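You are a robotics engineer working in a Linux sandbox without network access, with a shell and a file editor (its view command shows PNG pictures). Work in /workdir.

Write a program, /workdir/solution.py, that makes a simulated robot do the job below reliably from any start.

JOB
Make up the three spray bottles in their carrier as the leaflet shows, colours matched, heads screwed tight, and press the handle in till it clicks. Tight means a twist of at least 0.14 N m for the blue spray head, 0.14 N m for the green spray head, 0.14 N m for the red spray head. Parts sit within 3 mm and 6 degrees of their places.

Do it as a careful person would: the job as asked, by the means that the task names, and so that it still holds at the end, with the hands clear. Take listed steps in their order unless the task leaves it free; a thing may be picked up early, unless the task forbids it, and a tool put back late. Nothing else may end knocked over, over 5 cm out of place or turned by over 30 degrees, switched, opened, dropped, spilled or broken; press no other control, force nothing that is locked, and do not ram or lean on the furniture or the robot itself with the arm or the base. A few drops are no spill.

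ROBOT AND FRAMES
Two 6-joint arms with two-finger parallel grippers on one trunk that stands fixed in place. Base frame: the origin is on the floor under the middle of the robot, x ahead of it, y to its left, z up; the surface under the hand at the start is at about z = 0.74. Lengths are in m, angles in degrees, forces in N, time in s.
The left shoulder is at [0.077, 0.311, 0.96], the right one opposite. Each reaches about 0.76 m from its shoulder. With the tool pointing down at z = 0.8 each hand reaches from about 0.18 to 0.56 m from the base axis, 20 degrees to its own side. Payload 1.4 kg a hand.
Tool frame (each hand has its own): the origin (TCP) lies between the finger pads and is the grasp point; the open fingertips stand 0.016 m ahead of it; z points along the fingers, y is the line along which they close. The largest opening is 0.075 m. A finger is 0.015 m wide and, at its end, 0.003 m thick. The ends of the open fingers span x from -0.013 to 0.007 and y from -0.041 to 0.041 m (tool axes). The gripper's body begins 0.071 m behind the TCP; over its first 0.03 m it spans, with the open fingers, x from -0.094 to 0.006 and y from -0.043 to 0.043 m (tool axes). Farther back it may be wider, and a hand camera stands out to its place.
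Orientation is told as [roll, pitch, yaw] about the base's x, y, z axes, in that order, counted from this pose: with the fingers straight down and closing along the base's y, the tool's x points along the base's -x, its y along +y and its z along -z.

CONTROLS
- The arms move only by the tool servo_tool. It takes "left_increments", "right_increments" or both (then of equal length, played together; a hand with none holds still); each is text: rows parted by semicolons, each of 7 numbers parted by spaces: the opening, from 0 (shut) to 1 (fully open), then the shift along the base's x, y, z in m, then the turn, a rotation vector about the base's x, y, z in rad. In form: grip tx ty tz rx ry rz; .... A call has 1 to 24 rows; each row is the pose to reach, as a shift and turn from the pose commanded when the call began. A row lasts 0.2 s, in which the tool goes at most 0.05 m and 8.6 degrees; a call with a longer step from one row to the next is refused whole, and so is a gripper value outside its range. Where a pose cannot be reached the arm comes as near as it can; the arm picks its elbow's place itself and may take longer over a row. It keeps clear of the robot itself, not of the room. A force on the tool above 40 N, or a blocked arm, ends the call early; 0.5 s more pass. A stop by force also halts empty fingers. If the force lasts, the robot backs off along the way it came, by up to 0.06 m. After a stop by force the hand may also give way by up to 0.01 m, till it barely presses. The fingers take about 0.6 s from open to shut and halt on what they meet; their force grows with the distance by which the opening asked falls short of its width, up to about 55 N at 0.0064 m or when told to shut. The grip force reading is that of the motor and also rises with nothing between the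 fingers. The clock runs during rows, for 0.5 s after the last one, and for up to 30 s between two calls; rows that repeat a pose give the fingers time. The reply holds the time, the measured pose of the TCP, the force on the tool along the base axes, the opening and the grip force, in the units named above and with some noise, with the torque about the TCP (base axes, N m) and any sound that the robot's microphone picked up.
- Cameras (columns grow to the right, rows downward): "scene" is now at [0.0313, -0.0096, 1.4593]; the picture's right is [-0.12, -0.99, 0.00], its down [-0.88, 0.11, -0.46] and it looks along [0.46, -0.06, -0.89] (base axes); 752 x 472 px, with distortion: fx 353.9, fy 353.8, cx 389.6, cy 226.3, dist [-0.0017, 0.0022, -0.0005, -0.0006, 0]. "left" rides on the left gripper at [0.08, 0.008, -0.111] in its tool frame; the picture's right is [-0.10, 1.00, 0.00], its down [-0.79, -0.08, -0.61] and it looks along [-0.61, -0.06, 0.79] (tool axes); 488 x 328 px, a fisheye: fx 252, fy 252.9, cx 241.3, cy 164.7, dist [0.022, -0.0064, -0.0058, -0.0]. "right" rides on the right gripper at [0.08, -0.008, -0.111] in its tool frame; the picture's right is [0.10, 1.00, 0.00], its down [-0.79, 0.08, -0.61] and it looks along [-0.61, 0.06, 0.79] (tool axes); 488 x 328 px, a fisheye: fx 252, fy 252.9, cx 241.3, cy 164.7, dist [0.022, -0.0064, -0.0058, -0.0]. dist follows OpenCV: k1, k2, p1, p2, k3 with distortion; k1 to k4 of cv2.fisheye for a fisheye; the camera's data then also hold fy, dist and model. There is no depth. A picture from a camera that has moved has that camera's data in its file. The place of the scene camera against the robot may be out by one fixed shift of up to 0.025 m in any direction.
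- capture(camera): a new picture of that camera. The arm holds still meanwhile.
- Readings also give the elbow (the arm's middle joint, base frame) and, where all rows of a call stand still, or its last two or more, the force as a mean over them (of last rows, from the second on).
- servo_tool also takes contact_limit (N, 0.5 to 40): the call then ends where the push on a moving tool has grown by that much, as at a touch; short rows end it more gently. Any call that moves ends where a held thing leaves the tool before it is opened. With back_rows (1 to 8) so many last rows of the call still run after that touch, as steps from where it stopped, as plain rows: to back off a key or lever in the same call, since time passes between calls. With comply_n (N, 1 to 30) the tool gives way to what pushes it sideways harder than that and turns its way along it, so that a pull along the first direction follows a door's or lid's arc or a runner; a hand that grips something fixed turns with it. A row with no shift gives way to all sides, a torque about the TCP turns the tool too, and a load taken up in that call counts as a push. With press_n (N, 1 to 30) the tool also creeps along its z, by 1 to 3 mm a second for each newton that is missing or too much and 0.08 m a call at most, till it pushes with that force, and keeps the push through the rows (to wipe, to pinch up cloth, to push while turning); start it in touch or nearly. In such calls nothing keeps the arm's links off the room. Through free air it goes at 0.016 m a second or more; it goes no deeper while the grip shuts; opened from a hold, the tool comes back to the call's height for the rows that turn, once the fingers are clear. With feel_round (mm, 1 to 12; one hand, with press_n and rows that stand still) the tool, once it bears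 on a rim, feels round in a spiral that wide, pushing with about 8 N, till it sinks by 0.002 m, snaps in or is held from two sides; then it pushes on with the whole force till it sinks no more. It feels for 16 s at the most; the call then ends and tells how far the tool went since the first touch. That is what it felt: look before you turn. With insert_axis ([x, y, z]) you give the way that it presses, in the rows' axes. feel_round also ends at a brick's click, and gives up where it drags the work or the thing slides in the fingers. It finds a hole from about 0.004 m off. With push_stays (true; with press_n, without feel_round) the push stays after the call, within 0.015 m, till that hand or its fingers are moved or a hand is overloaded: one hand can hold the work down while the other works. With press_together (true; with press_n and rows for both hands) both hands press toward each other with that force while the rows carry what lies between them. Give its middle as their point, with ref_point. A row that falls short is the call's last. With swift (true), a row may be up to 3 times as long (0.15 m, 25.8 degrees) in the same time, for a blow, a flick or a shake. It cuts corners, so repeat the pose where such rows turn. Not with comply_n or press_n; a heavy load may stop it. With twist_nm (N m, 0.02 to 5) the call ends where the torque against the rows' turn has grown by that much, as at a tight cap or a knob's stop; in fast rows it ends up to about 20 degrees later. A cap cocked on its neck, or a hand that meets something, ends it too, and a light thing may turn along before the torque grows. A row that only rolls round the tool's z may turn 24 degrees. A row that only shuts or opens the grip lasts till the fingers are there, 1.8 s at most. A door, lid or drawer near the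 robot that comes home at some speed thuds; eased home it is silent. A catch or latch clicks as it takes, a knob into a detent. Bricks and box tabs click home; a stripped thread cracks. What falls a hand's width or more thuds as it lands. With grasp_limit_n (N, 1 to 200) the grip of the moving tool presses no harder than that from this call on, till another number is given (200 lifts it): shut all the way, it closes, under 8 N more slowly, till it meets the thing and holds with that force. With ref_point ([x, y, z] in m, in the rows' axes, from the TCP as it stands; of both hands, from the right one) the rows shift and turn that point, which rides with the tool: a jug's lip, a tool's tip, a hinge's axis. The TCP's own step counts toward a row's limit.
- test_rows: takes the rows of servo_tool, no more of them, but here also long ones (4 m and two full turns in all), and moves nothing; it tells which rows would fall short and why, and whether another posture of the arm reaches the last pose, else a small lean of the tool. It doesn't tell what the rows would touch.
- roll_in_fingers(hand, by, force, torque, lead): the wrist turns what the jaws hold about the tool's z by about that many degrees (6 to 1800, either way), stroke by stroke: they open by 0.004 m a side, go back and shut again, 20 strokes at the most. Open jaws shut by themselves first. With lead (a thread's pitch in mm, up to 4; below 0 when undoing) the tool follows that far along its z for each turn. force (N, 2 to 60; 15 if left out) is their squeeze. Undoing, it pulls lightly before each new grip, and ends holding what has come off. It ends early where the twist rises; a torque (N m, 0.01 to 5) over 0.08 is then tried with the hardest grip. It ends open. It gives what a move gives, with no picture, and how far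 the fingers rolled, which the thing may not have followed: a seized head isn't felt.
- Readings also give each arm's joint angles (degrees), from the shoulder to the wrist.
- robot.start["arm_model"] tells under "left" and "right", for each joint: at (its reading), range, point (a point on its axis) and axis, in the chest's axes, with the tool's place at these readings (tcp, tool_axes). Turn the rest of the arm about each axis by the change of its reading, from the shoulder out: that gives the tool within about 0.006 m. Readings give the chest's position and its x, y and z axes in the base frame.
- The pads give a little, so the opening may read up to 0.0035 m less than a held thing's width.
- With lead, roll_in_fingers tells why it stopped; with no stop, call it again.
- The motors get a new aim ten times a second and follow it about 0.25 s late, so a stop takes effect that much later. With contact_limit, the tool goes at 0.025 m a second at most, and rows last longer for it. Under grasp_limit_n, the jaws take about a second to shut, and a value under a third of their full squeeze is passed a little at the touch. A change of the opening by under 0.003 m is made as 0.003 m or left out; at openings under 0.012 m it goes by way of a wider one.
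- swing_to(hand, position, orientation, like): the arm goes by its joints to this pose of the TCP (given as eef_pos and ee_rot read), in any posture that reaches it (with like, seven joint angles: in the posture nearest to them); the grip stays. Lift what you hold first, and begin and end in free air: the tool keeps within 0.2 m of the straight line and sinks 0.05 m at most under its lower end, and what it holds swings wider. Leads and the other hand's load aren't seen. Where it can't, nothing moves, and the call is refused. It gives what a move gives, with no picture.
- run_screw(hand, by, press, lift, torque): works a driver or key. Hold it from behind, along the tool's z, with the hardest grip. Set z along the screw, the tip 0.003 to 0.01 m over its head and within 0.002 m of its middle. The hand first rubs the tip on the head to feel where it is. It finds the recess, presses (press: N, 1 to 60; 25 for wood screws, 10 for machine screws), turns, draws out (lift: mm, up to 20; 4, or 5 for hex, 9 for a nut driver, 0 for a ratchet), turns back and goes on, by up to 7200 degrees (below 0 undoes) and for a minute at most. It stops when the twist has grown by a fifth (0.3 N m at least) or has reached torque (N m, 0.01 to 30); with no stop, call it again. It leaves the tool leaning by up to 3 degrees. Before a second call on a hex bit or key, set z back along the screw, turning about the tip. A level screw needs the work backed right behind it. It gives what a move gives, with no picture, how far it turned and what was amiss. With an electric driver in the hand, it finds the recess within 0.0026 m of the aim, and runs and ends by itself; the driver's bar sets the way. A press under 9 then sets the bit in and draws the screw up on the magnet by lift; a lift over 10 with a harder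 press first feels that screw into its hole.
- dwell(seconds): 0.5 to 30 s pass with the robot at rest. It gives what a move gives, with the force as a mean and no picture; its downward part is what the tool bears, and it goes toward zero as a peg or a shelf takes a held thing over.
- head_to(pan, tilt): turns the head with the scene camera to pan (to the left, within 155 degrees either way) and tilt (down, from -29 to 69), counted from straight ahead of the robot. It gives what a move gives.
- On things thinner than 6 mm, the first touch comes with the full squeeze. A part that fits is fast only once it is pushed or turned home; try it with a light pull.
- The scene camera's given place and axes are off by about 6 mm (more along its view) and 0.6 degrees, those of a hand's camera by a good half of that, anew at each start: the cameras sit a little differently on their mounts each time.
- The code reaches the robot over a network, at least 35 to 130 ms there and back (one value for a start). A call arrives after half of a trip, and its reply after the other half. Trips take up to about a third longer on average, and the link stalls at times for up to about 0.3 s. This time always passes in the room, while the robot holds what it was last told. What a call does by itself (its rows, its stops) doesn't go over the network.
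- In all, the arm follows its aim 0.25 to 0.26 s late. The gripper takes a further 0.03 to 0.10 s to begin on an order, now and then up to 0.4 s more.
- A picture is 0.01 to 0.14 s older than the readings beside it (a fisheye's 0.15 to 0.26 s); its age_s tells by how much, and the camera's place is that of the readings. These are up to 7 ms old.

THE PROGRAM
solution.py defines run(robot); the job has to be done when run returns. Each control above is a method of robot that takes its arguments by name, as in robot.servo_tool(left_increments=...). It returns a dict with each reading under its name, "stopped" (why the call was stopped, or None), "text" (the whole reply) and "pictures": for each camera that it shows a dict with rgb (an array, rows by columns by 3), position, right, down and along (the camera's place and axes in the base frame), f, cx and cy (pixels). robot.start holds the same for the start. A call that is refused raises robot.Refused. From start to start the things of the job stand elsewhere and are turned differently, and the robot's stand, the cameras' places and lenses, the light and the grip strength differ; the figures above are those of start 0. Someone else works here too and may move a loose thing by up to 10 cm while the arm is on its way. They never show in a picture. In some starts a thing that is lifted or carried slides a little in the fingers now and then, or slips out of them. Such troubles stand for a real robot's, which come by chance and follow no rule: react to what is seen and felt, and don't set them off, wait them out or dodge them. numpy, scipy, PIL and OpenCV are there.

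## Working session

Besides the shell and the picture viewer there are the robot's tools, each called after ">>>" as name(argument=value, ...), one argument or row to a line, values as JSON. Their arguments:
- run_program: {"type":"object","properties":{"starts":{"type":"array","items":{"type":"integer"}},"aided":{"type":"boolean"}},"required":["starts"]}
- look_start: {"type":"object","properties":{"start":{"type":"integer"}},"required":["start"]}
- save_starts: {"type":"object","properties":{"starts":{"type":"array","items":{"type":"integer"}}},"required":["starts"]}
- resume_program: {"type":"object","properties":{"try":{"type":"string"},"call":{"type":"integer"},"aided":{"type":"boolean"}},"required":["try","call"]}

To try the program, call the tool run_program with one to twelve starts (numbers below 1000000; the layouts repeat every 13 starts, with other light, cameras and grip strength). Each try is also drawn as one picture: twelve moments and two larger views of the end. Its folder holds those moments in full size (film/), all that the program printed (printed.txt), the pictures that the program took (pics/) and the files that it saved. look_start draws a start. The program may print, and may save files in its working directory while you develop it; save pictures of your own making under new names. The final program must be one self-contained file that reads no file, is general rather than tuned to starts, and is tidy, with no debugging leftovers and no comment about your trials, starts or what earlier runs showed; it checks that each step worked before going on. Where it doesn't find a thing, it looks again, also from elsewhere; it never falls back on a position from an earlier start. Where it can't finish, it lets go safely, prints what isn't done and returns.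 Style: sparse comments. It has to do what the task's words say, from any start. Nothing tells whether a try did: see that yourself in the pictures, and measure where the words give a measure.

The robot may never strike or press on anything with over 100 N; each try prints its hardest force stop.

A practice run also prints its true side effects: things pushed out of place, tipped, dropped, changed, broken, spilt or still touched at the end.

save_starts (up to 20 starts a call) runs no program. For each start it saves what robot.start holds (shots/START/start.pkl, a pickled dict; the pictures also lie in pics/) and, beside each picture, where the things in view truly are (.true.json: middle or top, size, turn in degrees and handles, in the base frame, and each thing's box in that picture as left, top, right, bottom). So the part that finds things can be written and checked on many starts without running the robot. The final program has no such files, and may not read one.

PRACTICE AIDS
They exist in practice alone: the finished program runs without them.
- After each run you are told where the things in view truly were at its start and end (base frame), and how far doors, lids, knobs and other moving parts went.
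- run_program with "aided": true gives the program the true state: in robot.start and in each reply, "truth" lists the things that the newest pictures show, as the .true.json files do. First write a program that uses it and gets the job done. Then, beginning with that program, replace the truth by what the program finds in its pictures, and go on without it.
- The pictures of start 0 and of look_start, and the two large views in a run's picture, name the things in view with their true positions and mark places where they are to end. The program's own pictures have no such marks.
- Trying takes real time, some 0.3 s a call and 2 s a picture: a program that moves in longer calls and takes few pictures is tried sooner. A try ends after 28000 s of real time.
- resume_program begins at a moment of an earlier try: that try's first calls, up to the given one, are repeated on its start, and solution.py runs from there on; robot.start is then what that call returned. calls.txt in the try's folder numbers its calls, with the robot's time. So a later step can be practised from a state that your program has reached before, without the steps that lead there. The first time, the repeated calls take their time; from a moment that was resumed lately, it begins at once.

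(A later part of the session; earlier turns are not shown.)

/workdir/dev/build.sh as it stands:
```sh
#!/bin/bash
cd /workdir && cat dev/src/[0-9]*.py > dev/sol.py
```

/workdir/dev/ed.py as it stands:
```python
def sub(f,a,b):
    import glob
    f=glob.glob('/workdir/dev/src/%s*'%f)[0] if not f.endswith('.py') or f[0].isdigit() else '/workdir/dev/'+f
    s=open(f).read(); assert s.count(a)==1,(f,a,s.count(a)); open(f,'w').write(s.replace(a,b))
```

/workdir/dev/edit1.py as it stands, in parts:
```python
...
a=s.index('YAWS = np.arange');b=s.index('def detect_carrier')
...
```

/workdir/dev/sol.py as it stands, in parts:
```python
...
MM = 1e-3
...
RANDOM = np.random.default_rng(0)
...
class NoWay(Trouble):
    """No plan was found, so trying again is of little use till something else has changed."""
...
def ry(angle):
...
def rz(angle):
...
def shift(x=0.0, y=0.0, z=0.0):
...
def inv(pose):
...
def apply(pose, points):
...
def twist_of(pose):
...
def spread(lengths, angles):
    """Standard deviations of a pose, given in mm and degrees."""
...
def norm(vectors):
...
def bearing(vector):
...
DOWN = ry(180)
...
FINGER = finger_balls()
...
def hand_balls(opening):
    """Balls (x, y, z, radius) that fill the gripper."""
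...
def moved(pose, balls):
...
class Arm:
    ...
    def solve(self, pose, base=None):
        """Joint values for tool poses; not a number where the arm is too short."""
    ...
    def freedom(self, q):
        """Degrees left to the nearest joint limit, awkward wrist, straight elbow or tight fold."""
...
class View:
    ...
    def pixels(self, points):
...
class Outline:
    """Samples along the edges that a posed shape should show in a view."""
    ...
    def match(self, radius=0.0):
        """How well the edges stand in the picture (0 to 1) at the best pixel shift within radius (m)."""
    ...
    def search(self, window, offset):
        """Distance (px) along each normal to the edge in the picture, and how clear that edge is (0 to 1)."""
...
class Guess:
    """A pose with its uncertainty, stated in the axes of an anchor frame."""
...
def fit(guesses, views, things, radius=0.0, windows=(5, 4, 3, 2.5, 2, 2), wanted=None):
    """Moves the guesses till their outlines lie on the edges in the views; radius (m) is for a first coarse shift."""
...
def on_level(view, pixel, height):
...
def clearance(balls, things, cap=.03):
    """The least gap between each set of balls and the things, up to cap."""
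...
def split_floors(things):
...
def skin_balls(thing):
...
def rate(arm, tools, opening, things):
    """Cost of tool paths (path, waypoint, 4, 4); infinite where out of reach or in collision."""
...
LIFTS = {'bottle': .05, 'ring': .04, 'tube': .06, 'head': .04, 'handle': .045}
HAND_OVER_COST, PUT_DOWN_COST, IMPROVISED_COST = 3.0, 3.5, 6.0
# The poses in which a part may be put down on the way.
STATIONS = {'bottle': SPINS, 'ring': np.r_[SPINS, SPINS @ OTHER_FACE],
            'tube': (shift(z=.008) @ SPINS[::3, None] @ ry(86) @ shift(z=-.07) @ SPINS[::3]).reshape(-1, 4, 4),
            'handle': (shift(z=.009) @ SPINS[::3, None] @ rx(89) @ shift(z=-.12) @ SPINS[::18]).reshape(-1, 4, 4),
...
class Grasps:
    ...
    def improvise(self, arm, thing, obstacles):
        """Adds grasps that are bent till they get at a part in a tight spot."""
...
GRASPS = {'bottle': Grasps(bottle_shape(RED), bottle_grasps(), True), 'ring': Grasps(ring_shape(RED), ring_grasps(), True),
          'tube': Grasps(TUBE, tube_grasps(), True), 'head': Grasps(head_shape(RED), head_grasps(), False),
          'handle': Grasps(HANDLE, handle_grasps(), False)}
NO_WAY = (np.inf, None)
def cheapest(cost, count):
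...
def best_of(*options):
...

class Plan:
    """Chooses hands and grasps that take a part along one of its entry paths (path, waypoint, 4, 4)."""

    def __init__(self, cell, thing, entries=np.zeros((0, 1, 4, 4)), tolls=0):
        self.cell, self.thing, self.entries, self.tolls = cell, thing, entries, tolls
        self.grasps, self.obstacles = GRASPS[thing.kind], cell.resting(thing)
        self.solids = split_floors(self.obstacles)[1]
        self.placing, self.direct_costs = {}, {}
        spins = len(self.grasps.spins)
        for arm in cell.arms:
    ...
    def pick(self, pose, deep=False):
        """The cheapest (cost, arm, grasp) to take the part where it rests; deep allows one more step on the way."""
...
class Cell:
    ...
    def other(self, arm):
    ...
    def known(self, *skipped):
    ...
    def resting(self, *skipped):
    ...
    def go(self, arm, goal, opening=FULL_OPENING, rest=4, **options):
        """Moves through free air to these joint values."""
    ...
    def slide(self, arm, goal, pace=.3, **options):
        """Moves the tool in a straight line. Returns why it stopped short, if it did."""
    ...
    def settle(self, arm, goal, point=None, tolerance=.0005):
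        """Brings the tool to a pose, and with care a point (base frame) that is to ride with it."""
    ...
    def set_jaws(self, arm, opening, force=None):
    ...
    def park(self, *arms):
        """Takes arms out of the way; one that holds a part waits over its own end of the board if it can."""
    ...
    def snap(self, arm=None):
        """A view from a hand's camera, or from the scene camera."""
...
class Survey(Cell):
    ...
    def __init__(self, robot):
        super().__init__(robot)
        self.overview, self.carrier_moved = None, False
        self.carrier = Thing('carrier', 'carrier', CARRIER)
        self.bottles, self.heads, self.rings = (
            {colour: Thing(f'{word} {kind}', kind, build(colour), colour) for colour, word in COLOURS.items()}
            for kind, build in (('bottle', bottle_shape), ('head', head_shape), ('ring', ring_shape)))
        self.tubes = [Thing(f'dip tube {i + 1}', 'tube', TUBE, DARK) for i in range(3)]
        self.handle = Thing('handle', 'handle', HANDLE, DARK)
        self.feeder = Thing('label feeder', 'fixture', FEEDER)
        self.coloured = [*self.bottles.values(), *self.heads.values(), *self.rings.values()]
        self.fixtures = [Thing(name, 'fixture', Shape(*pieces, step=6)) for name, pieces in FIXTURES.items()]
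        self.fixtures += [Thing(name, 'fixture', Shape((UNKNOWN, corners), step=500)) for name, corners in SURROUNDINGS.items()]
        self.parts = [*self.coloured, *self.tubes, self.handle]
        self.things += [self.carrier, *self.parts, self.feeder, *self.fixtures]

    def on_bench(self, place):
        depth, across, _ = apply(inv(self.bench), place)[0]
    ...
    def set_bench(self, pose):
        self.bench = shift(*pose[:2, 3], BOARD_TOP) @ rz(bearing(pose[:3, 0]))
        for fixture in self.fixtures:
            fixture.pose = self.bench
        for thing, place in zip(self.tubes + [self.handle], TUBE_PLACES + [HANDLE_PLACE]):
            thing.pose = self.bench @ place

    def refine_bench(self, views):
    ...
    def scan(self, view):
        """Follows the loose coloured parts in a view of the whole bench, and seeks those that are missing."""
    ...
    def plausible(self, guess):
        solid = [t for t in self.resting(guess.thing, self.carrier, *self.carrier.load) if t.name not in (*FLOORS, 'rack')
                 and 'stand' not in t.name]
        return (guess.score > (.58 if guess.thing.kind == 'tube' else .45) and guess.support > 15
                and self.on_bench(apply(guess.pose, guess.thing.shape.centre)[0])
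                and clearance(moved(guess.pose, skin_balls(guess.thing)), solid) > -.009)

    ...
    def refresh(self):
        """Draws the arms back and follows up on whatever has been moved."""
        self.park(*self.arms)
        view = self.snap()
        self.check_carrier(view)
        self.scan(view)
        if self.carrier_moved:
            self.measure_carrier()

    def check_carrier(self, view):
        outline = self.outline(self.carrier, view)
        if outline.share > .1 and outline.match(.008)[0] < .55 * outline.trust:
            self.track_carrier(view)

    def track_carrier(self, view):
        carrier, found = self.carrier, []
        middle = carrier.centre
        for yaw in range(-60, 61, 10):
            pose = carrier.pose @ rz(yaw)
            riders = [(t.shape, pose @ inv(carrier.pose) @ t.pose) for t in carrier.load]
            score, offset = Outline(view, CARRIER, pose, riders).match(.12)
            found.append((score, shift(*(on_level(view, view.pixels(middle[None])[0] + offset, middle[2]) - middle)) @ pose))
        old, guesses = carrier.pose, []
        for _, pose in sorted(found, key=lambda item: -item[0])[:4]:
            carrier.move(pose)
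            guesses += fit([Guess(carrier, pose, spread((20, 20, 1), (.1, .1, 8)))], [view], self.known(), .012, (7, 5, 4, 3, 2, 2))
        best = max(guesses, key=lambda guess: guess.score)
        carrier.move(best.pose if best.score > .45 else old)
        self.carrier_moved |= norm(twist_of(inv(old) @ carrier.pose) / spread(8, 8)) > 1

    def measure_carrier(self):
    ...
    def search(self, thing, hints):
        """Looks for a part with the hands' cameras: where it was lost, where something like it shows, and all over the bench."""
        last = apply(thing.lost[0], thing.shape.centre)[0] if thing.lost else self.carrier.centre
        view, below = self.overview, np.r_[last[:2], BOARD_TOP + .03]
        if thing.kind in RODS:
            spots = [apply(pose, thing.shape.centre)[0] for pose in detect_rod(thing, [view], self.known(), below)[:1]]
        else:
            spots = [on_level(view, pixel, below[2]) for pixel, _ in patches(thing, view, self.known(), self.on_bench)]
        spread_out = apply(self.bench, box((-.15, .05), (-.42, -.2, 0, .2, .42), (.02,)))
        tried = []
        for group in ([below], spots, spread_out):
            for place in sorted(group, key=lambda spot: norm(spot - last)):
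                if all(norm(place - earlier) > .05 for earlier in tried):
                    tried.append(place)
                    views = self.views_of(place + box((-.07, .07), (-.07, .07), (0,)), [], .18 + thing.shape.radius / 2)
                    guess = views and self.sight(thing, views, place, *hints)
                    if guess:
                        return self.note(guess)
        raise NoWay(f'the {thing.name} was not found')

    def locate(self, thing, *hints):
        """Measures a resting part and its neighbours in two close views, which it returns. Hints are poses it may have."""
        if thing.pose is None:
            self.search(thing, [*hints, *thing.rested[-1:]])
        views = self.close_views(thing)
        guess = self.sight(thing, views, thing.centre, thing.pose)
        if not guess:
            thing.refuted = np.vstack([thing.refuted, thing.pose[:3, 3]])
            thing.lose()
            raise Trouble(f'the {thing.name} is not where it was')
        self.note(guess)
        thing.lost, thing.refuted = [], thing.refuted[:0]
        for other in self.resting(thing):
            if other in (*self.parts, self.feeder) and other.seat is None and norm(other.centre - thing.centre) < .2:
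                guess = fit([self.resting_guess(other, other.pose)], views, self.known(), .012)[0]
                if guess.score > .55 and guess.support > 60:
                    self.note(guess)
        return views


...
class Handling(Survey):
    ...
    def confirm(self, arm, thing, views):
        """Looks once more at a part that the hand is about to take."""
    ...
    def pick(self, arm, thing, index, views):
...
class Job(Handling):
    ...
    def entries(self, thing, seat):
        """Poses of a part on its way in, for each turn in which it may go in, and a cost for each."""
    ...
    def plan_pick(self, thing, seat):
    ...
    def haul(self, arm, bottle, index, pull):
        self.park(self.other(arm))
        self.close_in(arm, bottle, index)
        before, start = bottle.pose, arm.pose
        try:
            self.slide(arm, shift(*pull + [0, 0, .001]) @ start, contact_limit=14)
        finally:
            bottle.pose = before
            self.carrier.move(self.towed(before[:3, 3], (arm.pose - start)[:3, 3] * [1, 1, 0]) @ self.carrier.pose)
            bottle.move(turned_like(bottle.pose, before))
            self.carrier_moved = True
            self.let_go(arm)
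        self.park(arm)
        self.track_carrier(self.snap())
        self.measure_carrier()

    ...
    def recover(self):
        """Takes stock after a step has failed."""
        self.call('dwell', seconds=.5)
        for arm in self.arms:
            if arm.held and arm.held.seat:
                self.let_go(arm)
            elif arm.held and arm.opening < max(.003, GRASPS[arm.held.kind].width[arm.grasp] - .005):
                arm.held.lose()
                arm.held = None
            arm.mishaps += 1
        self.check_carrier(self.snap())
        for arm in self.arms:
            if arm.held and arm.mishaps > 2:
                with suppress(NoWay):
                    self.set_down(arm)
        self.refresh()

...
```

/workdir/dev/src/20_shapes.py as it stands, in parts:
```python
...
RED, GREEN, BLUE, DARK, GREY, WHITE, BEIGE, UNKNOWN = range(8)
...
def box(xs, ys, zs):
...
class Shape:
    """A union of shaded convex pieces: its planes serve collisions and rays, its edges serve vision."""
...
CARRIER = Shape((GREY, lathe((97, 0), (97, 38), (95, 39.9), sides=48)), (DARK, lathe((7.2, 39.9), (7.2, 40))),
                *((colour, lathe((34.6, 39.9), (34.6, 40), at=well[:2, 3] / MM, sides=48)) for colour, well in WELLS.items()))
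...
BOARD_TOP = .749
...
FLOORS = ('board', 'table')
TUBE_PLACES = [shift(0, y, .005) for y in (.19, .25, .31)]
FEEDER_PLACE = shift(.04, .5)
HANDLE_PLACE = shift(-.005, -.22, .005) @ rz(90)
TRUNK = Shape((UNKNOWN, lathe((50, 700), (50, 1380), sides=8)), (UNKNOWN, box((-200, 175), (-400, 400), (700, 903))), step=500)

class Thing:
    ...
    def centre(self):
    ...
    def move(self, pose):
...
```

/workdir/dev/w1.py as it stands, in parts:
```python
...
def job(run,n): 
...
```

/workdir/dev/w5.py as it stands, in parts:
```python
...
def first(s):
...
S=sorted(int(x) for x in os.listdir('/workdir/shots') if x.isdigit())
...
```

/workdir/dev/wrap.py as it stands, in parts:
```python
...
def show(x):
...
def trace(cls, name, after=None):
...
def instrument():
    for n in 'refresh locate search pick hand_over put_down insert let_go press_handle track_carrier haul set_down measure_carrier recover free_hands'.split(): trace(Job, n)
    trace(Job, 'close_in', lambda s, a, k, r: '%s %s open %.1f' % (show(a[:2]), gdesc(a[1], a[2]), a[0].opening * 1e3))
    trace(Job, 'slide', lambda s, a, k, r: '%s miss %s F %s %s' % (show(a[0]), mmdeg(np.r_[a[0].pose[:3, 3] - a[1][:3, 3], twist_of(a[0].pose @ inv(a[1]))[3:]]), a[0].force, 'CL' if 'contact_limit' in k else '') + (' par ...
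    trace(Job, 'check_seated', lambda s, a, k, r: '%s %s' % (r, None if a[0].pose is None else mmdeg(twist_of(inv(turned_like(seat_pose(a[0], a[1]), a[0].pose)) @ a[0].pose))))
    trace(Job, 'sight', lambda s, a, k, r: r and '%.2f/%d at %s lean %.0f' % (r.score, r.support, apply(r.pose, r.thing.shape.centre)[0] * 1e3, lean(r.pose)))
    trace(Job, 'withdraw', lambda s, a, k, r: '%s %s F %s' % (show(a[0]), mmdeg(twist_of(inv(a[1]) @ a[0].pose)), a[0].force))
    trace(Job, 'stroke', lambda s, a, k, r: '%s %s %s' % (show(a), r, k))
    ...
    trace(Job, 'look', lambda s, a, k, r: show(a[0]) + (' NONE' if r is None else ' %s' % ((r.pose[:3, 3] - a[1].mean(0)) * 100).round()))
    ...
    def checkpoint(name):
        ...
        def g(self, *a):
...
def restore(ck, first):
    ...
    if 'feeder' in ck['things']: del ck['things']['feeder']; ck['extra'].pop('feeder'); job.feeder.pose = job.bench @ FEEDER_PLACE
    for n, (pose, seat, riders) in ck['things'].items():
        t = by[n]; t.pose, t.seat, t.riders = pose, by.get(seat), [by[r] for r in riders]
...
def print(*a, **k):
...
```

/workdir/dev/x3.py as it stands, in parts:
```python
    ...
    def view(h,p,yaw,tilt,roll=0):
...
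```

```bash
cd /workdir/dev; cat > /tmp/e.py <<'E'
from ed import sub
sub('20', """TUBE_PLACES = [shift(0, y, .005) for y in (.19, .25, .31)]
FEEDER_PLACE = shift(.04, .5)
HANDLE_PLACE = shift(-.005, -.22, .005) @ rz(90)
""", """TUBE_PLACES = [shift(0, y, .005) for y in (.19, .25, .31)]
HANDLE_PLACE = shift(-.005, -.22, .005) @ rz(90)
FEEDER_PLACE = shift(.04, .5)
""")
sub('70', """        self.parts = [*self.coloured, *self.tubes, self.handle]
""", """        self.parts = [*self.coloured, *self.tubes, self.handle]
        held = {'tube stand': [*zip(self.tubes, TUBE_PLACES)], 'handle stand': [(self.handle, HANDLE_PLACE)]}
        self.stands = {fixture: held[fixture.name] for fixture in self.fixtures if fixture.name in held}
""")
sub('70', """        for thing, place in zip(self.tubes + [self.handle], TUBE_PLACES + [HANDLE_PLACE]):
            thing.pose = self.bench @ place
""", """        for stand in self.stands:
            self.fill(stand)

    def fill(self, stand):
        \"\"\"Notes that a stand holds those of its parts that have never been taken.\"\"\"
        for thing, place in self.stands[stand]:
            if not thing.rested:
                thing.pose = stand.pose @ place
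""")
sub('70', """        solid = [t for t in self.resting(guess.thing, self.carrier, *self.carrier.load) if t.name not in (*FLOORS, 'rack')
                 and 'stand' not in t.name]
""", """        solid = self.resting(guess.thing, self.carrier, *self.carrier.load, *self.stands)
        solid = [t for t in solid if t.name not in (*FLOORS, 'rack')]
""")
sub('70', """        self.check_carrier(view)
        self.scan(view)
        if self.carrier_moved:
            self.measure_carrier()

    def check_carrier(self, view):
        outline = self.outline(self.carrier, view)
        if outline.share > .1 and outline.match(.008)[0] < .55 * outline.trust:
            self.track_carrier(view)

    def track_carrier(self, view):
        carrier, found = self.carrier, []
        middle = carrier.centre
        for yaw in range(-60, 61, 10):
            pose = carrier.pose @ rz(yaw)
            riders = [(t.shape, pose @ inv(carrier.pose) @ t.pose) for t in carrier.load]
            score, offset = Outline(view, CARRIER, pose, riders).match(.12)
            found.append((score, shift(*(on_level(view, view.pixels(middle[None])[0] + offset, middle[2]) - middle)) @ pose))
        old, guesses = carrier.pose, []
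        for _, pose in sorted(found, key=lambda item: -item[0])[:4]:
            carrier.move(pose)
            guesses += fit([Guess(carrier, pose, spread((20, 20, 1), (.1, .1, 8)))], [view], self.known(), .012, (7, 5, 4, 3, 2, 2))
        best = max(guesses, key=lambda guess: guess.score)
        carrier.move(best.pose if best.score > .45 else old)
        self.carrier_moved |= norm(twist_of(inv(old) @ carrier.pose) / spread(8, 8)) > 1
""", """        self.check(self.carrier, view)
        for stand in self.stands:
            if self.check(stand, view):
                self.fill(stand)
        self.scan(view)
        if self.carrier_moved:
            self.measure_carrier()

    def check(self, thing, view):
        \"\"\"Tracks the carrier or a stand if it does not show in its place. Returns whether it has moved.\"\"\"
        outline = self.outline(thing, view)
        score = outline.match(.008)[0]
        return outline.share > .1 and score < .55 * outline.trust and self.track(thing, view, max(.45, score + .1))

    def track(self, thing, view, least=.45):
        middle, old, found, guesses = thing.centre, thing.pose, [], []
        for turn in shift(*middle) @ rz(np.arange(-60, 61, 10)) @ shift(*-middle):
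            score, offset = Outline(view, thing.shape, turn @ old, [(t.shape, turn @ t.pose) for t in thing.load]).match(.12)
            place = on_level(view, view.pixels(middle[None])[0] + offset, middle[2])
            found.append((score, shift(*(place - middle)) @ turn @ old))
        for _, pose in sorted(found, key=lambda item: -item[0])[:4]:
            thing.move(pose)
            guess = Guess(thing, pose, spread((20, 20, 1), (.1, .1, 8)), shift(*thing.centre))
            guesses += fit([guess], [view], self.known(), .012, (7, 5, 4, 3, 2, 2))
        best = max(guesses, key=lambda guess: guess.score)
        thing.move(best.pose if best.score > least else old)
        has_moved = norm(thing.centre - middle) > .008 or abs(bearing((inv(old) @ thing.pose)[:3, 0])) > 8
        self.carrier_moved |= has_moved and thing is self.carrier
        return has_moved
""")
sub('90', "self.track_carrier(self.snap())", "self.track(self.carrier, self.snap())")
sub('90', "self.check_carrier(self.snap())", "self.check(self.carrier, self.snap())")
sub('70', """        tried = []
        for group in""", """        tried, height = [], min(.15, thing.shape.corners[:, 2].max() + .008) / MM
        if not thing.rested:
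            self.unseen = [Thing('unseen', 'fixture', Shape((UNKNOWN, box((-260, 200), (-550, 550), (0, height))), step=500),
                                 pose=self.bench)]
        for group in""")
sub('70', """            self.search(thing, [*hints, *thing.rested[-1:]])
""", """            try:
                self.search(thing, [*hints, *thing.rested[-1:], *thing.lost[:1]])
            finally:
                self.unseen = []
""")
sub('55', """class Plan:
""", """def plan_drag(arm, thing, obstacles, on_board):
    \"\"\"The (cost, tool, pull) by which shut fingers hook a low part best to draw it nearer.\"\"\"
    inward, solids, best = bearing(arm.base - thing.centre), split_floors(obstacles)[1], NO_WAY
    for askew in range(-60, 61, 15):
        way = rz(inward + askew)
        steps = shift(*np.outer(way[:3, 0], np.linspace(0, DRAG, 6)))
        room = clearance(moved(steps @ thing.pose, skin_balls(thing)), solids, .008)
        toll = (room[0] - room.min()) * 500 + (askew / 40) ** 2
        if toll < best[0] and on_board(thing.centre + way[:3, 0] * DRAG):
            ahead, aside, up, yaw, tilt, roll = RANDOM.uniform(*DRAG_RANGE, (40000, 6)).T
            tips = thing.centre + apply(way, np.c_[ahead, aside, up])
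            tools = shift(*tips.T) @ rz(inward + 180 + yaw) @ ry(-tilt) @ DOWN @ rz(roll) @ shift(z=-.016)
            tools = tools[arm.freedom(arm.solve(tools)) > 2.5][:4000]
            tools = tools[abs(clearance(moved(tools, hand_balls(0)), [thing]) - .002) < .002]
            hook = -clearance(moved(steps[1:3, None] @ tools, hand_balls(0)[:2 * len(FINGER)]), [thing]).min(0)
            some = cheapest(np.where(hook > .0015, -hook, np.inf), 60)
            paths = np.concatenate([shift(z=[.04, .02]), steps]) @ tools[some, None]
            cost = toll + rate(arm, paths, 0, obstacles) / 2 - np.minimum(hook[some], .008) * 600
            best = best_of(best, *((cost[i], tools[some[i]], way[:3, 0] * DRAG) for i in cheapest(cost, 1)))
    return best


class Plan:
""")
sub('55', """HAND_OVER_COST, PUT_DOWN_COST, IMPROVISED_COST = 3.0, 3.5, 6.0
""", """HAND_OVER_COST, PUT_DOWN_COST, IMPROVISED_COST = 3.0, 3.5, 6.0
DRAG = .05
DRAG_RANGE = ([-.05, -.015, -.015, -45, 0, -110], [.02, .015, .03, 45, 80, 110])  # fingertip from the part, and tool turn
""")
E
PYTHONPATH=. python /tmp/e.py && ./build.sh; sed -i "s/press_handle track_carrier haul/press_handle haul/" wrap.py
cat > w8.py <<'E'
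from w1 import *
for run,n in (('042_start48',440),('042_start48',712),('042_start48',750),('036_start9',762)):
    j,by=job(run,n);a=j.arms[1];t=by['blue head'];t0=time.time()
    r=plan_drag(a,t,j.resting(t),lambda p:apply(inv(j.bench),p)[0,0]>-.2)
    if r[0]==np.inf: print('none');continue
    c,T,pull=r;tip=apply(T,np.array([0,0,.016]))[0]
    print('%.1fs cost %.1f'%(time.time()-t0,c),'pull',pull,'tip-centre',tip-t.centre,'local',apply(inv(t.pose),tip)[0]*1e3,'z',T[:3,2],'y',T[:3,1],'hook',[round(clearance(moved(shift(*pull*k)@T,hand_balls(0)),[t])*1e3,1) for k in (0,.1,.2,.3,.4,.6)],a.solve(T).round())
E
OMP_NUM_THREADS=1 python w8.py
```

```text
none
0.3s cost -0.6 pull [-0.027  0.042  0.   ] tip-centre [0.006 0.005 0.015] local [  6.048 -16.21   33.696] z [ 0.918  0.023 -0.396] y [-0.319  0.635 -0.703] hook [np.float64(1.0), np.float64(-0.4), np.float64(-2.8), np.float64(-5.0), np.float64(-6.8), np.float64(-6.7)] [  6.  85.  38.  -9.  94. -48.]
0.2s cost -1.9 pull [-0.028  0.042  0.   ] tip-centre [-0.004 -0.007  0.012] local [ 17.975 -11.584  30.104] z [ 0.869 -0.048 -0.492] y [0.477 0.346 0.808] hook [np.float64(0.7), np.float64(-3.1), np.float64(-6.8), np.float64(-10.4), np.float64(-12.3), np.float64(-8.8)] [-0. 87. 31.  1. 92. 70.]
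0.3s cost -0.9 pull [-0.027  0.042  0.   ] tip-centre [-0.004 -0.002  0.013] local [ 16.605 -11.853  30.98 ] z [ 0.841 -0.121 -0.527] y [0.512 0.492 0.704] hook [np.float64(1.5), np.float64(-1.2), np.float64(-3.9), np.float64(-5.3), np.float64(-6.6), np.float64(-2.5)] [ 1. 82. 36.  3. 98. 61.]
```

```bash
cd /workdir/dev; cat > /tmp/e.py <<'E'
from ed import sub
sub('55', "def plan_drag(arm, thing, obstacles, on_board):", "def best_hook(arm, thing, obstacles, bench):")
sub('55', "if toll < best[0] and on_board(thing.centre + way[:3, 0] * DRAG):", "if toll < best[0] and apply(inv(bench) @ steps[-1], thing.centre)[0, 0] > -.21:")
sub('20', "self.turned, self.stalls, self.tight = 0, 0, False", "self.drags, self.turned, self.stalls, self.tight = 0, 0, 0, False")
sub('80', """    def observe(self""", """    def drag(self, arm, thing, tool, pull, views):
        grip, thing.drags = inv(thing.pose) @ tool, thing.drags + 1
        self.park(self.other(arm))
        self.set_jaws(arm, 0)
        self.go(arm, arm.solve(shift(z=.04) @ tool), 0)
        self.confirm(arm, thing, views)
        tool = thing.pose @ grip
        self.settle(arm, shift(z=.02) @ tool, tolerance=.001)
        self.slide(arm, tool, contact_limit=5)
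        self.slide(arm, shift(*pull - [0, 0, .004]) @ tool, contact_limit=8)
        thing.pose = shift(*(arm.pose - tool)[:2, 3] * .8) @ thing.pose
        self.slide(arm, shift(z=.04) @ arm.pose)

    def observe(self""")
sub('90', """    def plan_pick(self, thing, seat):
        for improvising in ([], self.arms):
            for arm in improvising:
                GRASPS[thing.kind].improvise(arm, thing, self.resting(thing))
            plan = Plan(self, thing, *self.entries(thing, seat))
            for deep in (False, True):
                cost, arm, index = plan.pick(thing.pose, deep)
                if cost < np.inf:
                    return arm, index
        raise NoWay(f'the {thing.name} is out of reach')
""", """    def plan_pick(self, thing, seat, improvising=()):
        for arm in improvising:
            GRASPS[thing.kind].improvise(arm, thing, self.resting(thing))
        plan = Plan(self, thing, *self.entries(thing, seat))
        for deep in (False, True):
            cost, arm, index = plan.pick(thing.pose, deep)
            if cost < np.inf:
                return partial(self.pick, arm, thing, index)
        return None

    def plan_drag(self, thing, beyond, tries):
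        arm = min(self.arms, key=lambda arm: norm(thing.centre - arm.base))
        low = thing.centre[2] < BOARD_TOP + .035
        if low and thing.drags < tries and norm((thing.centre - arm.base)[:2]) > beyond:
            cost, *details = best_hook(arm, thing, self.resting(thing), self.bench)
            if cost < np.inf:
                return partial(self.drag, arm, thing, *details)
        return None

    def fetch(self, thing, seat, views):
        \"\"\"Picks a part up or, if no grasp gets at it, draws it nearer.\"\"\"
        step = (self.plan_pick(thing, seat) or self.plan_drag(thing, GRASPING_REACH, 3)
                or self.plan_pick(thing, seat, self.arms) or self.plan_drag(thing, 0, 6))
        if not step:
            raise NoWay(f'the {thing.name} is out of reach')
        step(views)
""")
sub('90', """                arm, index = self.plan_pick(thing, seat)
                self.pick(arm, thing, index, views)
""", """                self.fetch(thing, seat, views)
""")
sub('90', """# How far from a shoulder a well may be for easy work, for turning a head and for placing a part.
EASY_REACH, TURNING_REACH, PLACING_REACH = .47, .54, .63
""", """# How far from a shoulder a place may be for easy work, for turning a head, for placing a part and for grasping one.
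EASY_REACH, TURNING_REACH, PLACING_REACH, GRASPING_REACH = .47, .54, .63, .68
""")
E
PYTHONPATH=. python /tmp/e.py && ./build.sh; sed -i "s/locate search pick hand_over/locate search pick drag hand_over/; s/trace(Job, n)$/trace(Job, n)/" wrap.py
python - <<'E'
s=open('wrap.py').read()
s=s.replace("""    trace(Job, 'sight',""","""    trace(Job, 'track', lambda s, a, k, r: '%s %s' % (show(a[0]), r))
    trace(Job, 'set_jaws', lambda s, a, k, r: '%s open %.1f' % (show(a), a[0].opening * 1e3))
    trace(Job, 'sight',""")
s=s.replace("""    for n, (pose, seat, riders) in ck['things'].items():""","""    by['cloth'].pose = job.bench
    for n, (pose, seat, riders) in ck['things'].items():""")
open('wrap.py','w').write(s)
E
cat > w9.py <<'E'
from w5 import *
rng=np.random.default_rng(1);fa=n=0;res=[]
for s in S[int(sys.argv[1])::2]:
    try: j,v=first(s)
    except Trouble as e: continue
    j.scan(v)
    for stand in j.stands:
        true=stand.pose;c=stand.centre;o=j.outline(stand,v);sc=o.match(.008)[0]
        if j.check(stand,v): print(s,stand.name,'FALSE ALARM %.2f'%sc,stand.centre-c);stand.pose=true
        if o.share>.5:
            a=rng.uniform(0,6.3);stand.pose=shift(*c)@shift(.07*math.cos(a),.07*math.sin(a))@rz(rng.uniform(-25,25))@shift(*-c)@true;j.fill(stand)
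            r=j.check(stand,v);res.append((stand.name[0],round(sc/o.trust,2),bool(r),round(norm(stand.centre-c)*1e3)));stand.pose=true;j.fill(stand)
for k in 'th': print(k,[x[1:] for x in res if x[0]==k and x[3]>8],len([x for x in res if x[0]==k]),np.percentile([x[1] for x in res if x[0]==k],[0,10,50]))
E
export OMP_NUM_THREADS=1; (python w9.py 0 > /tmp/a0 2>&1 & python w9.py 1 > /tmp/a1 2>&1; wait); cat /tmp/a0 /tmp/a1 | sed 's/np.float64//g'
```

```text
0 handle stand FALSE ALARM 0.17 [ 0.046 -0.023  0.   ]
48 handle stand FALSE ALARM 0.13 [0.119 0.031 0.   ]
t [((0.76), True, 11), ((0.84), False, 70), ((0.7), True, 13), ((0.77), True, 12), ((0.56), True, 23), ((0.66), True, 28), ((0.52), True, 12), ((0.61), False, 70), ((0.86), True, 9), ((0.68), False, 70), ((0.62), True, 11), ((0.71), True, 12), ((0.73), True, 11), ((0.76), True, 9), ((0.65), True, 13), ((0.82), True, 13)] 30 [0.52  0.619 0.71 ]
h [((0.43), False, 70), ((0.67), True, 13), ((0.51), True, 19), ((0.77), True, 11), ((0.56), True, 13)] 9 [0.43  0.494 0.75 ]
1019 handle stand FALSE ALARM 0.27 [ 0.026 -0.018  0.   ]
t [((0.69), True, 9), ((0.75), False, 70), ((0.81), False, 70), ((0.79), False, 70), ((0.69), False, 70), ((0.71), True, 13), ((0.9), True, 9), ((0.68), True, 13), ((0.75), True, 11), ((0.69), True, 12), ((0.79), True, 11), ((0.81), True, 200), ((0.7), True, 12), ((0.74), True, 9), ((0.83), True, 10), ((0.55), True, 14), ((0.78), True, 9)] 28 [0.55  0.651 0.715]
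h [((0.78), False, 70), ((0.36), False, 70), ((0.63), True, 32), ((0.71), False, 70), ((0.72), False, 70), ((0.67), False, 70), ((0.7), True, 11), ((0.61), True, 35)] 13 [0.36  0.614 0.7  ]
```

```bash
cd /workdir/dev; ls; wc -l src/*; cat src/70_survey.py
```

```text
build.sh
drops.py
dv.py
e1.py
e2.py
e3.py
e4.py
e5.py
ed.py
edit1.py
edit2.py
edit3.py
err.py
err_004_start1.pkl
err_004_start2.pkl
err_004_start3.pkl
ev.py
fr2.py
fric.py
fv.py
gn.py
kfit.py
kfit2.py
kid.py
kin0.py
l1.txt
l2.txt
lay.py
lint.py
lm.py
mk.sh
ortho.py
p1.py
q1.py
q10.py
q11.py
q12.py
q2.py
q3.py
q4.py
q5.py
q6.py
q7.py
q8.py
q9.py
rb1.pkl
rb2.pkl
resume
resume.json
resume.pkl
rs.py
sfm.py
shapefit.py
shapefit2.py
sight_028_start2.pkl
sight_028_start5.pkl
sol.py
src
src_032
src_036
src_037
src_042
st.py
t1.py
t10.py
t11.py
t12.py
t13.py
t2.py
t3.py
t4.py
t5.py
t6.py
t7.py
t8.py
t9.py
u1.py
u2.py
u3.py
u4.py
u5.py
u6.py
u7.py
u8.py
u9.py
util.py
w1.py
w2.py
w3.py
w4.py
w5.py
w6.py
w7.py
w8.py
w9.py
why.py
why2.py
wrap.py
x1.py
x10.py
x11.py
x12.py
x13.py
x14.py
x15.py
x16.py
x17.py
x2.py
x3.py
x4.py
x5.py
x6.py
x7.py
x8.py
x9.py
x_base.py
   118 src/10_geometry.py
   167 src/20_shapes.py
   180 src/30_arms.py
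   485 src/40_vision.py
   160 src/50_planning.py
   320 src/55_grasps.py
   246 src/60_cell.py
   276 src/70_survey.py
   215 src/80_handling.py
   396 src/90_job.py
  2563 total


# ---------------------------------------------------------------- finding things

def marks(thing, count=10):
    """Some points spread over a thing."""
    skin = thing.shape.skin
    return apply(thing.pose, skin[np.linspace(0, len(skin) - 1, count).astype(int)] * .8 + thing.shape.centre * .2)


class Survey(Cell):
    """Finds the bench, the carrier and the parts, and keeps track of them."""

    def __init__(self, robot):
        super().__init__(robot)
        self.overview, self.carrier_moved = None, False
        self.carrier = Thing('carrier', 'carrier', CARRIER)
        self.bottles, self.heads, self.rings = (
            {colour: Thing(f'{word} {kind}', kind, build(colour), colour) for colour, word in COLOURS.items()}
            for kind, build in (('bottle', bottle_shape), ('head', head_shape), ('ring', ring_shape)))
        self.tubes = [Thing(f'dip tube {i + 1}', 'tube', TUBE, DARK) for i in range(3)]
        self.handle = Thing('handle', 'handle', HANDLE, DARK)
        self.feeder = Thing('label feeder', 'fixture', FEEDER)
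        self.coloured = [*self.bottles.values(), *self.heads.values(), *self.rings.values()]
        self.fixtures = [Thing(name, 'fixture', Shape(*pieces, step=6)) for name, pieces in FIXTURES.items()]
        self.fixtures += [Thing(name, 'fixture', Shape((UNKNOWN, corners), step=500)) for name, corners in SURROUNDINGS.items()]
        self.parts = [*self.coloured, *self.tubes, self.handle]
        held = {'tube stand': [*zip(self.tubes, TUBE_PLACES)], 'handle stand': [(self.handle, HANDLE_PLACE)]}
        self.stands = {fixture: held[fixture.name] for fixture in self.fixtures if fixture.name in held}
        self.things += [self.carrier, *self.parts, self.feeder, *self.fixtures]

    def on_bench(self, place):
        depth, across, _ = apply(inv(self.bench), place)[0]
        return -.36 < depth < .27 and -.62 < across < .6 and (depth < .075 or abs(across - .03) > .2)

    def first_look(self):
        for arm in self.arms:
            stop = self.follow(arm, np.array([arm.q, np.r_[arm.q[0], PARK[1:4], arm.q[4:]], PARK]), rest=0)
            if stop:
                raise Trouble(f'the {arm.side} arm could not draw back: {stop}')
        for pan, tilt in (HEAD_AIM, (0, 48), (-15, 56), (15, 56), (0, 64)):
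            self.call('head_to', pan=pan, tilt=tilt)
            self.call('dwell', seconds=.5)
            self.scene_error = np.eye(4)
            view = self.snap()
            guess = detect_carrier(self.carrier, view, [])
            if guess and guess.score > .6:
                level = shift(*guess.pose[:3, 3]) @ rz(bearing(guess.pose[:3, 0]))
                pose = fit([Guess(self.carrier, level, spread(30, (.01, .01, 5)))], [view], [], .01)[0].pose
                self.scene_error = shift(z=BOARD_TOP - pose[2, 3])
                self.carrier.pose, view.pose = self.scene_error @ pose, self.scene_error @ view.pose
                if self.find_bench(view):
                    return view
        raise Trouble('the carrier and its bench were not found')

    def find_bench(self, view):
        guess = detect_bench(view, self.carrier)
        self.set_bench(guess.pose)
        self.feeder.pose = self.bench @ FEEDER_PLACE
        feeder = fit([Guess(self.feeder, self.feeder.pose, spread((40, 40, 1), (.1, .1, 3)))], [view], self.known(), .08)[0]
        if feeder.score > .45:
            self.note(feeder)
        return guess.score > .5

    def set_bench(self, pose):
        self.bench = shift(*pose[:2, 3], BOARD_TOP) @ rz(bearing(pose[:3, 0]))
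        for fixture in self.fixtures:
            fixture.pose = self.bench
        for stand in self.stands:
            self.fill(stand)

    def fill(self, stand):
        """Notes that a stand holds those of its parts that have never been taken."""
        for thing, place in self.stands[stand]:
            if not thing.rested:
                thing.pose = stand.pose @ place

    def refine_bench(self, views):
        guess = Guess(Thing('bench', 'fixture', BENCH), self.bench, spread((8, 8, 1), (.1, .1, 1.5)))
        fit([guess], views, self.known(*self.fixtures), 0, (12, 9, 6, 4, 3, 2))
        if guess.borne_out:
            self.set_bench(guess.pose)

    def calibrate_arms(self):
        """Learns how far the readings of each arm are off, from views of the carrier. Returns the views if they agree."""
        sightings, middle = [], self.carrier.pose[:3, 3] + [0, 0, .04]
        for arm in self.arms:
            q = viewpoints(arm, middle, (.22, .28, .36))
            q = q[self.gap_at(arm, q, FULL_OPENING, cap=.06) > .055]
            for goal in telling_views(arm, q, self.carrier.pose, 14):
                self.go(arm, goal, margins=(.05, .035))
                view = self.snap(arm)
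                guess = detect_carrier(self.carrier, view, self.known())
                if guess and guess.score > .6:
                    sightings.append((arm, arm.readings + arm.play, view, guess))
            self.go(arm, PARK, rest=0, margins=(.05, .035))
        misses, self.carrier.pose = calibrate(sightings, self.carrier.pose)
        for arm, readings, view, _ in sightings:
            view.pose = arm.tool(readings + arm.sag(readings) + arm.errors[:6]) @ arm.mount
        agreed = [sum(miss < 6 for miss, seen in zip(misses, sightings) if seen[0] is arm) for arm in self.arms]
        return [view for _, _, view, _ in sightings] if min(agreed) >= 10 else []

    def align_scene(self):
        view = self.snap()
        guess = detect_carrier(self.carrier, view, [])
        if not guess or guess.score < .6:
            return False
        frame = self.carrier.pose @ shift(z=.04)
        level = shift(*guess.pose[:3, 3]) @ rz(bearing(guess.pose[:3, 0]))
        pose = fit([Guess(self.carrier, level, spread(30, (.01, .01, 5)))], [view], [], .01)[0].pose
        change = self.carrier.pose @ inv(pose)
        if norm(apply(change, frame[:3, 3])[0] - frame[:3, 3]) > .03:
            return False
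        self.scene_error, view.pose = change @ self.scene_error, change @ view.pose
        self.find_bench(view)
        self.scan(view)
        return True

    def outline(self, thing, view):
        return Outline(view, thing.shape, thing.pose, [(t.shape, t.pose) for t in self.known(thing)])

    def scan(self, view):
        """Follows the loose coloured parts in a view of the whole bench, and seeks those that are missing."""
        self.overview, loose = view, [t for t in self.coloured if t.seat is None and not self.holder(t)]
        for thing in loose:
            if thing.pose is not None:
                outline = self.outline(thing, view)
                if outline.share > .5 and outline.match(.006)[0] < .35:
                    thing.lose()
        for thing in loose:
            if thing.pose is None:
                guesses = filter(self.plausible, detect(thing, view, self.known(), self.on_bench))
                thing.pose = next((g.pose for g in guesses if (norm(thing.refuted - g.pose[:3, 3]) > .02).all()), None)

    def plausible(self, guess):
        solid = self.resting(guess.thing, self.carrier, *self.carrier.load, *self.stands)
        solid = [t for t in solid if t.name not in (*FLOORS, 'rack')]
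        return (guess.score > (.58 if guess.thing.kind == 'tube' else .45) and guess.support > 15
                and self.on_bench(apply(guess.pose, guess.thing.shape.centre)[0])
                and clearance(moved(guess.pose, skin_balls(guess.thing)), solid) > -.009)

    def prepare(self):
        for _ in range(3):
            self.scan(self.first_look())
            views = self.calibrate_arms()
            if views and self.align_scene():
                return self.refine_bench(views[::2])
            for thing in self.things[1:]:
                thing.pose = None
        raise Trouble('the arms could not be calibrated')

    def refresh(self):
        """Draws the arms back and follows up on whatever has been moved."""
        self.park(*self.arms)
        view = self.snap()
        self.check(self.carrier, view)
        for stand in self.stands:
            if self.check(stand, view):
                self.fill(stand)
        self.scan(view)
        if self.carrier_moved:
            self.measure_carrier()

    def check(self, thing, view):
        """Tracks the carrier or a stand if it does not show in its place. Returns whether it has moved."""
        outline = self.outline(thing, view)
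        score = outline.match(.008)[0]
        return outline.share > .1 and score < .55 * outline.trust and self.track(thing, view, max(.45, score + .1))

    def track(self, thing, view, least=.45):
        middle, old, found, guesses = thing.centre, thing.pose, [], []
        for turn in shift(*middle) @ rz(np.arange(-60, 61, 10)) @ shift(*-middle):
            score, offset = Outline(view, thing.shape, turn @ old, [(t.shape, turn @ t.pose) for t in thing.load]).match(.12)
            place = on_level(view, view.pixels(middle[None])[0] + offset, middle[2])
            found.append((score, shift(*(place - middle)) @ turn @ old))
        for _, pose in sorted(found, key=lambda item: -item[0])[:4]:
            thing.move(pose)
            guess = Guess(thing, pose, spread((20, 20, 1), (.1, .1, 8)), shift(*thing.centre))
            guesses += fit([guess], [view], self.known(), .012, (7, 5, 4, 3, 2, 2))
        best = max(guesses, key=lambda guess: guess.score)
        thing.move(best.pose if best.score > least else old)
        has_moved = norm(thing.centre - middle) > .008 or abs(bearing((inv(old) @ thing.pose)[:3, 0])) > 8
        self.carrier_moved |= has_moved and thing is self.carrier
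        return has_moved

    def measure_carrier(self):
        guess = Guess(self.carrier, self.carrier.pose, spread((10, 10, 2), (.3, .3, 8)))
        fit([guess], self.close_views(self.carrier), self.known(), .012, (9, 7, 5, 4, 3, 2, 2))
        if not guess.borne_out:
            raise Trouble('the carrier is not where it was')
        self.note(guess)
        self.carrier_moved = False

    def views_of(self, points, skipped, nearest):
        arm, views = min(self.arms, key=lambda arm: norm(points.mean(0) - arm.base) + bool(arm.held)), []
        self.park(self.other(arm))
        for _ in range(2):
            views += filter(None, [self.look(arm, points, views, skipped, nearest=nearest)])
        return views

    def close_views(self, thing, *also):
        """Two views of a thing, and of what else is to show with it."""
        points = np.vstack([marks(thing), *(marks(other, 5) for other in also)])
        views = self.views_of(points, [thing, *also], 1.6 * thing.shape.radius)
        if not views:
            raise Trouble(f'the {thing.name} cannot be seen')
        return views

    def resting_guess(self, thing, pose):
        sigma = RESTS[thing.kind][1] if thing.kind in RESTS else spread((20, 20, 6), (5, 5, 8))
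        return Guess(thing, pose, sigma, shift(*apply(pose, thing.shape.centre)[0]))

    def sight(self, thing, views, place, *poses):
        """The best guess at a loose part near a place in close views, if there is a good one."""
        def near(spot):
            return norm((spot - place)[:2]) < .15 and self.on_bench(spot)

        def best_of_these(guesses):
            return max(filter(self.plausible, guesses), key=lambda guess: guess.score, default=None)

        known, rod = self.known(), thing.kind in RODS
        poses += () if rod else tuple(guess.pose for guess in detect(thing, views[0], known, near)[:4])
        best = best_of_these(fit([self.resting_guess(thing, pose)], views, known, radius, (7, 5, 4, 3, 2, 2))[0]
                             for pose, radius in product(poses, (.015, .007, .003) if rod else (.015,)))
        if (not best or best.score < .6 + .1 * rod) and len(views) == 2:
            every = [*views, self.overview] if rod else views
            rough = detect_rod(thing, every, known, place) if rod else detect_leaning(thing, views, known, near)
            rival = best_of_these(polish(thing, rough, every, known)[:3])
            if rival and (rival.evidence > 4.5 if rod else rival.score > .58) and (not best or rival.score > best.score + .08):
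                best = rival
        return right_way_round(best, views, known) if best and thing.kind == 'bottle' and lean(best.pose) > 30 else best

    def search(self, thing, hints):
        """Looks for a part with the hands' cameras: where it was lost, where something like it shows, and all over the bench."""
        last = apply(thing.lost[0], thing.shape.centre)[0] if thing.lost else self.carrier.centre
        view, below = self.overview, np.r_[last[:2], BOARD_TOP + .03]
        if thing.kind in RODS:
            spots = [apply(pose, thing.shape.centre)[0] for pose in detect_rod(thing, [view], self.known(), below)[:1]]
        else:
            spots = [on_level(view, pixel, below[2]) for pixel, _ in patches(thing, view, self.known(), self.on_bench)]
        spread_out = apply(self.bench, box((-.15, .05), (-.42, -.2, 0, .2, .42), (.02,)))
        tried, height = [], min(.15, thing.shape.corners[:, 2].max() + .008) / MM
        if not thing.rested:
            self.unseen = [Thing('unseen', 'fixture', Shape((UNKNOWN, box((-260, 200), (-550, 550), (0, height))), step=500),
                                 pose=self.bench)]
        for group in ([below], spots, spread_out):
            for place in sorted(group, key=lambda spot: norm(spot - last)):
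                if all(norm(place - earlier) > .05 for earlier in tried):
                    tried.append(place)
                    views = self.views_of(place + box((-.07, .07), (-.07, .07), (0,)), [], .18 + thing.shape.radius / 2)
                    guess = views and self.sight(thing, views, place, *hints)
                    if guess:
                        return self.note(guess)
        raise NoWay(f'the {thing.name} was not found')

    def locate(self, thing, *hints):
        """Measures a resting part and its neighbours in two close views, which it returns. Hints are poses it may have."""
        if thing.pose is None:
            try:
                self.search(thing, [*hints, *thing.rested[-1:], *thing.lost[:1]])
            finally:
                self.unseen = []
        views = self.close_views(thing)
        guess = self.sight(thing, views, thing.centre, thing.pose)
        if not guess:
            thing.refuted = np.vstack([thing.refuted, thing.pose[:3, 3]])
            thing.lose()
            raise Trouble(f'the {thing.name} is not where it was')
        self.note(guess)
        thing.lost, thing.refuted = [], thing.refuted[:0]
        for other in self.resting(thing):
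            if other in (*self.parts, self.feeder) and other.seat is None and norm(other.centre - thing.centre) < .2:
                guess = fit([self.resting_guess(other, other.pose)], views, self.known(), .012)[0]
                if guess.score > .55 and guess.support > 60:
                    self.note(guess)
        return views
```

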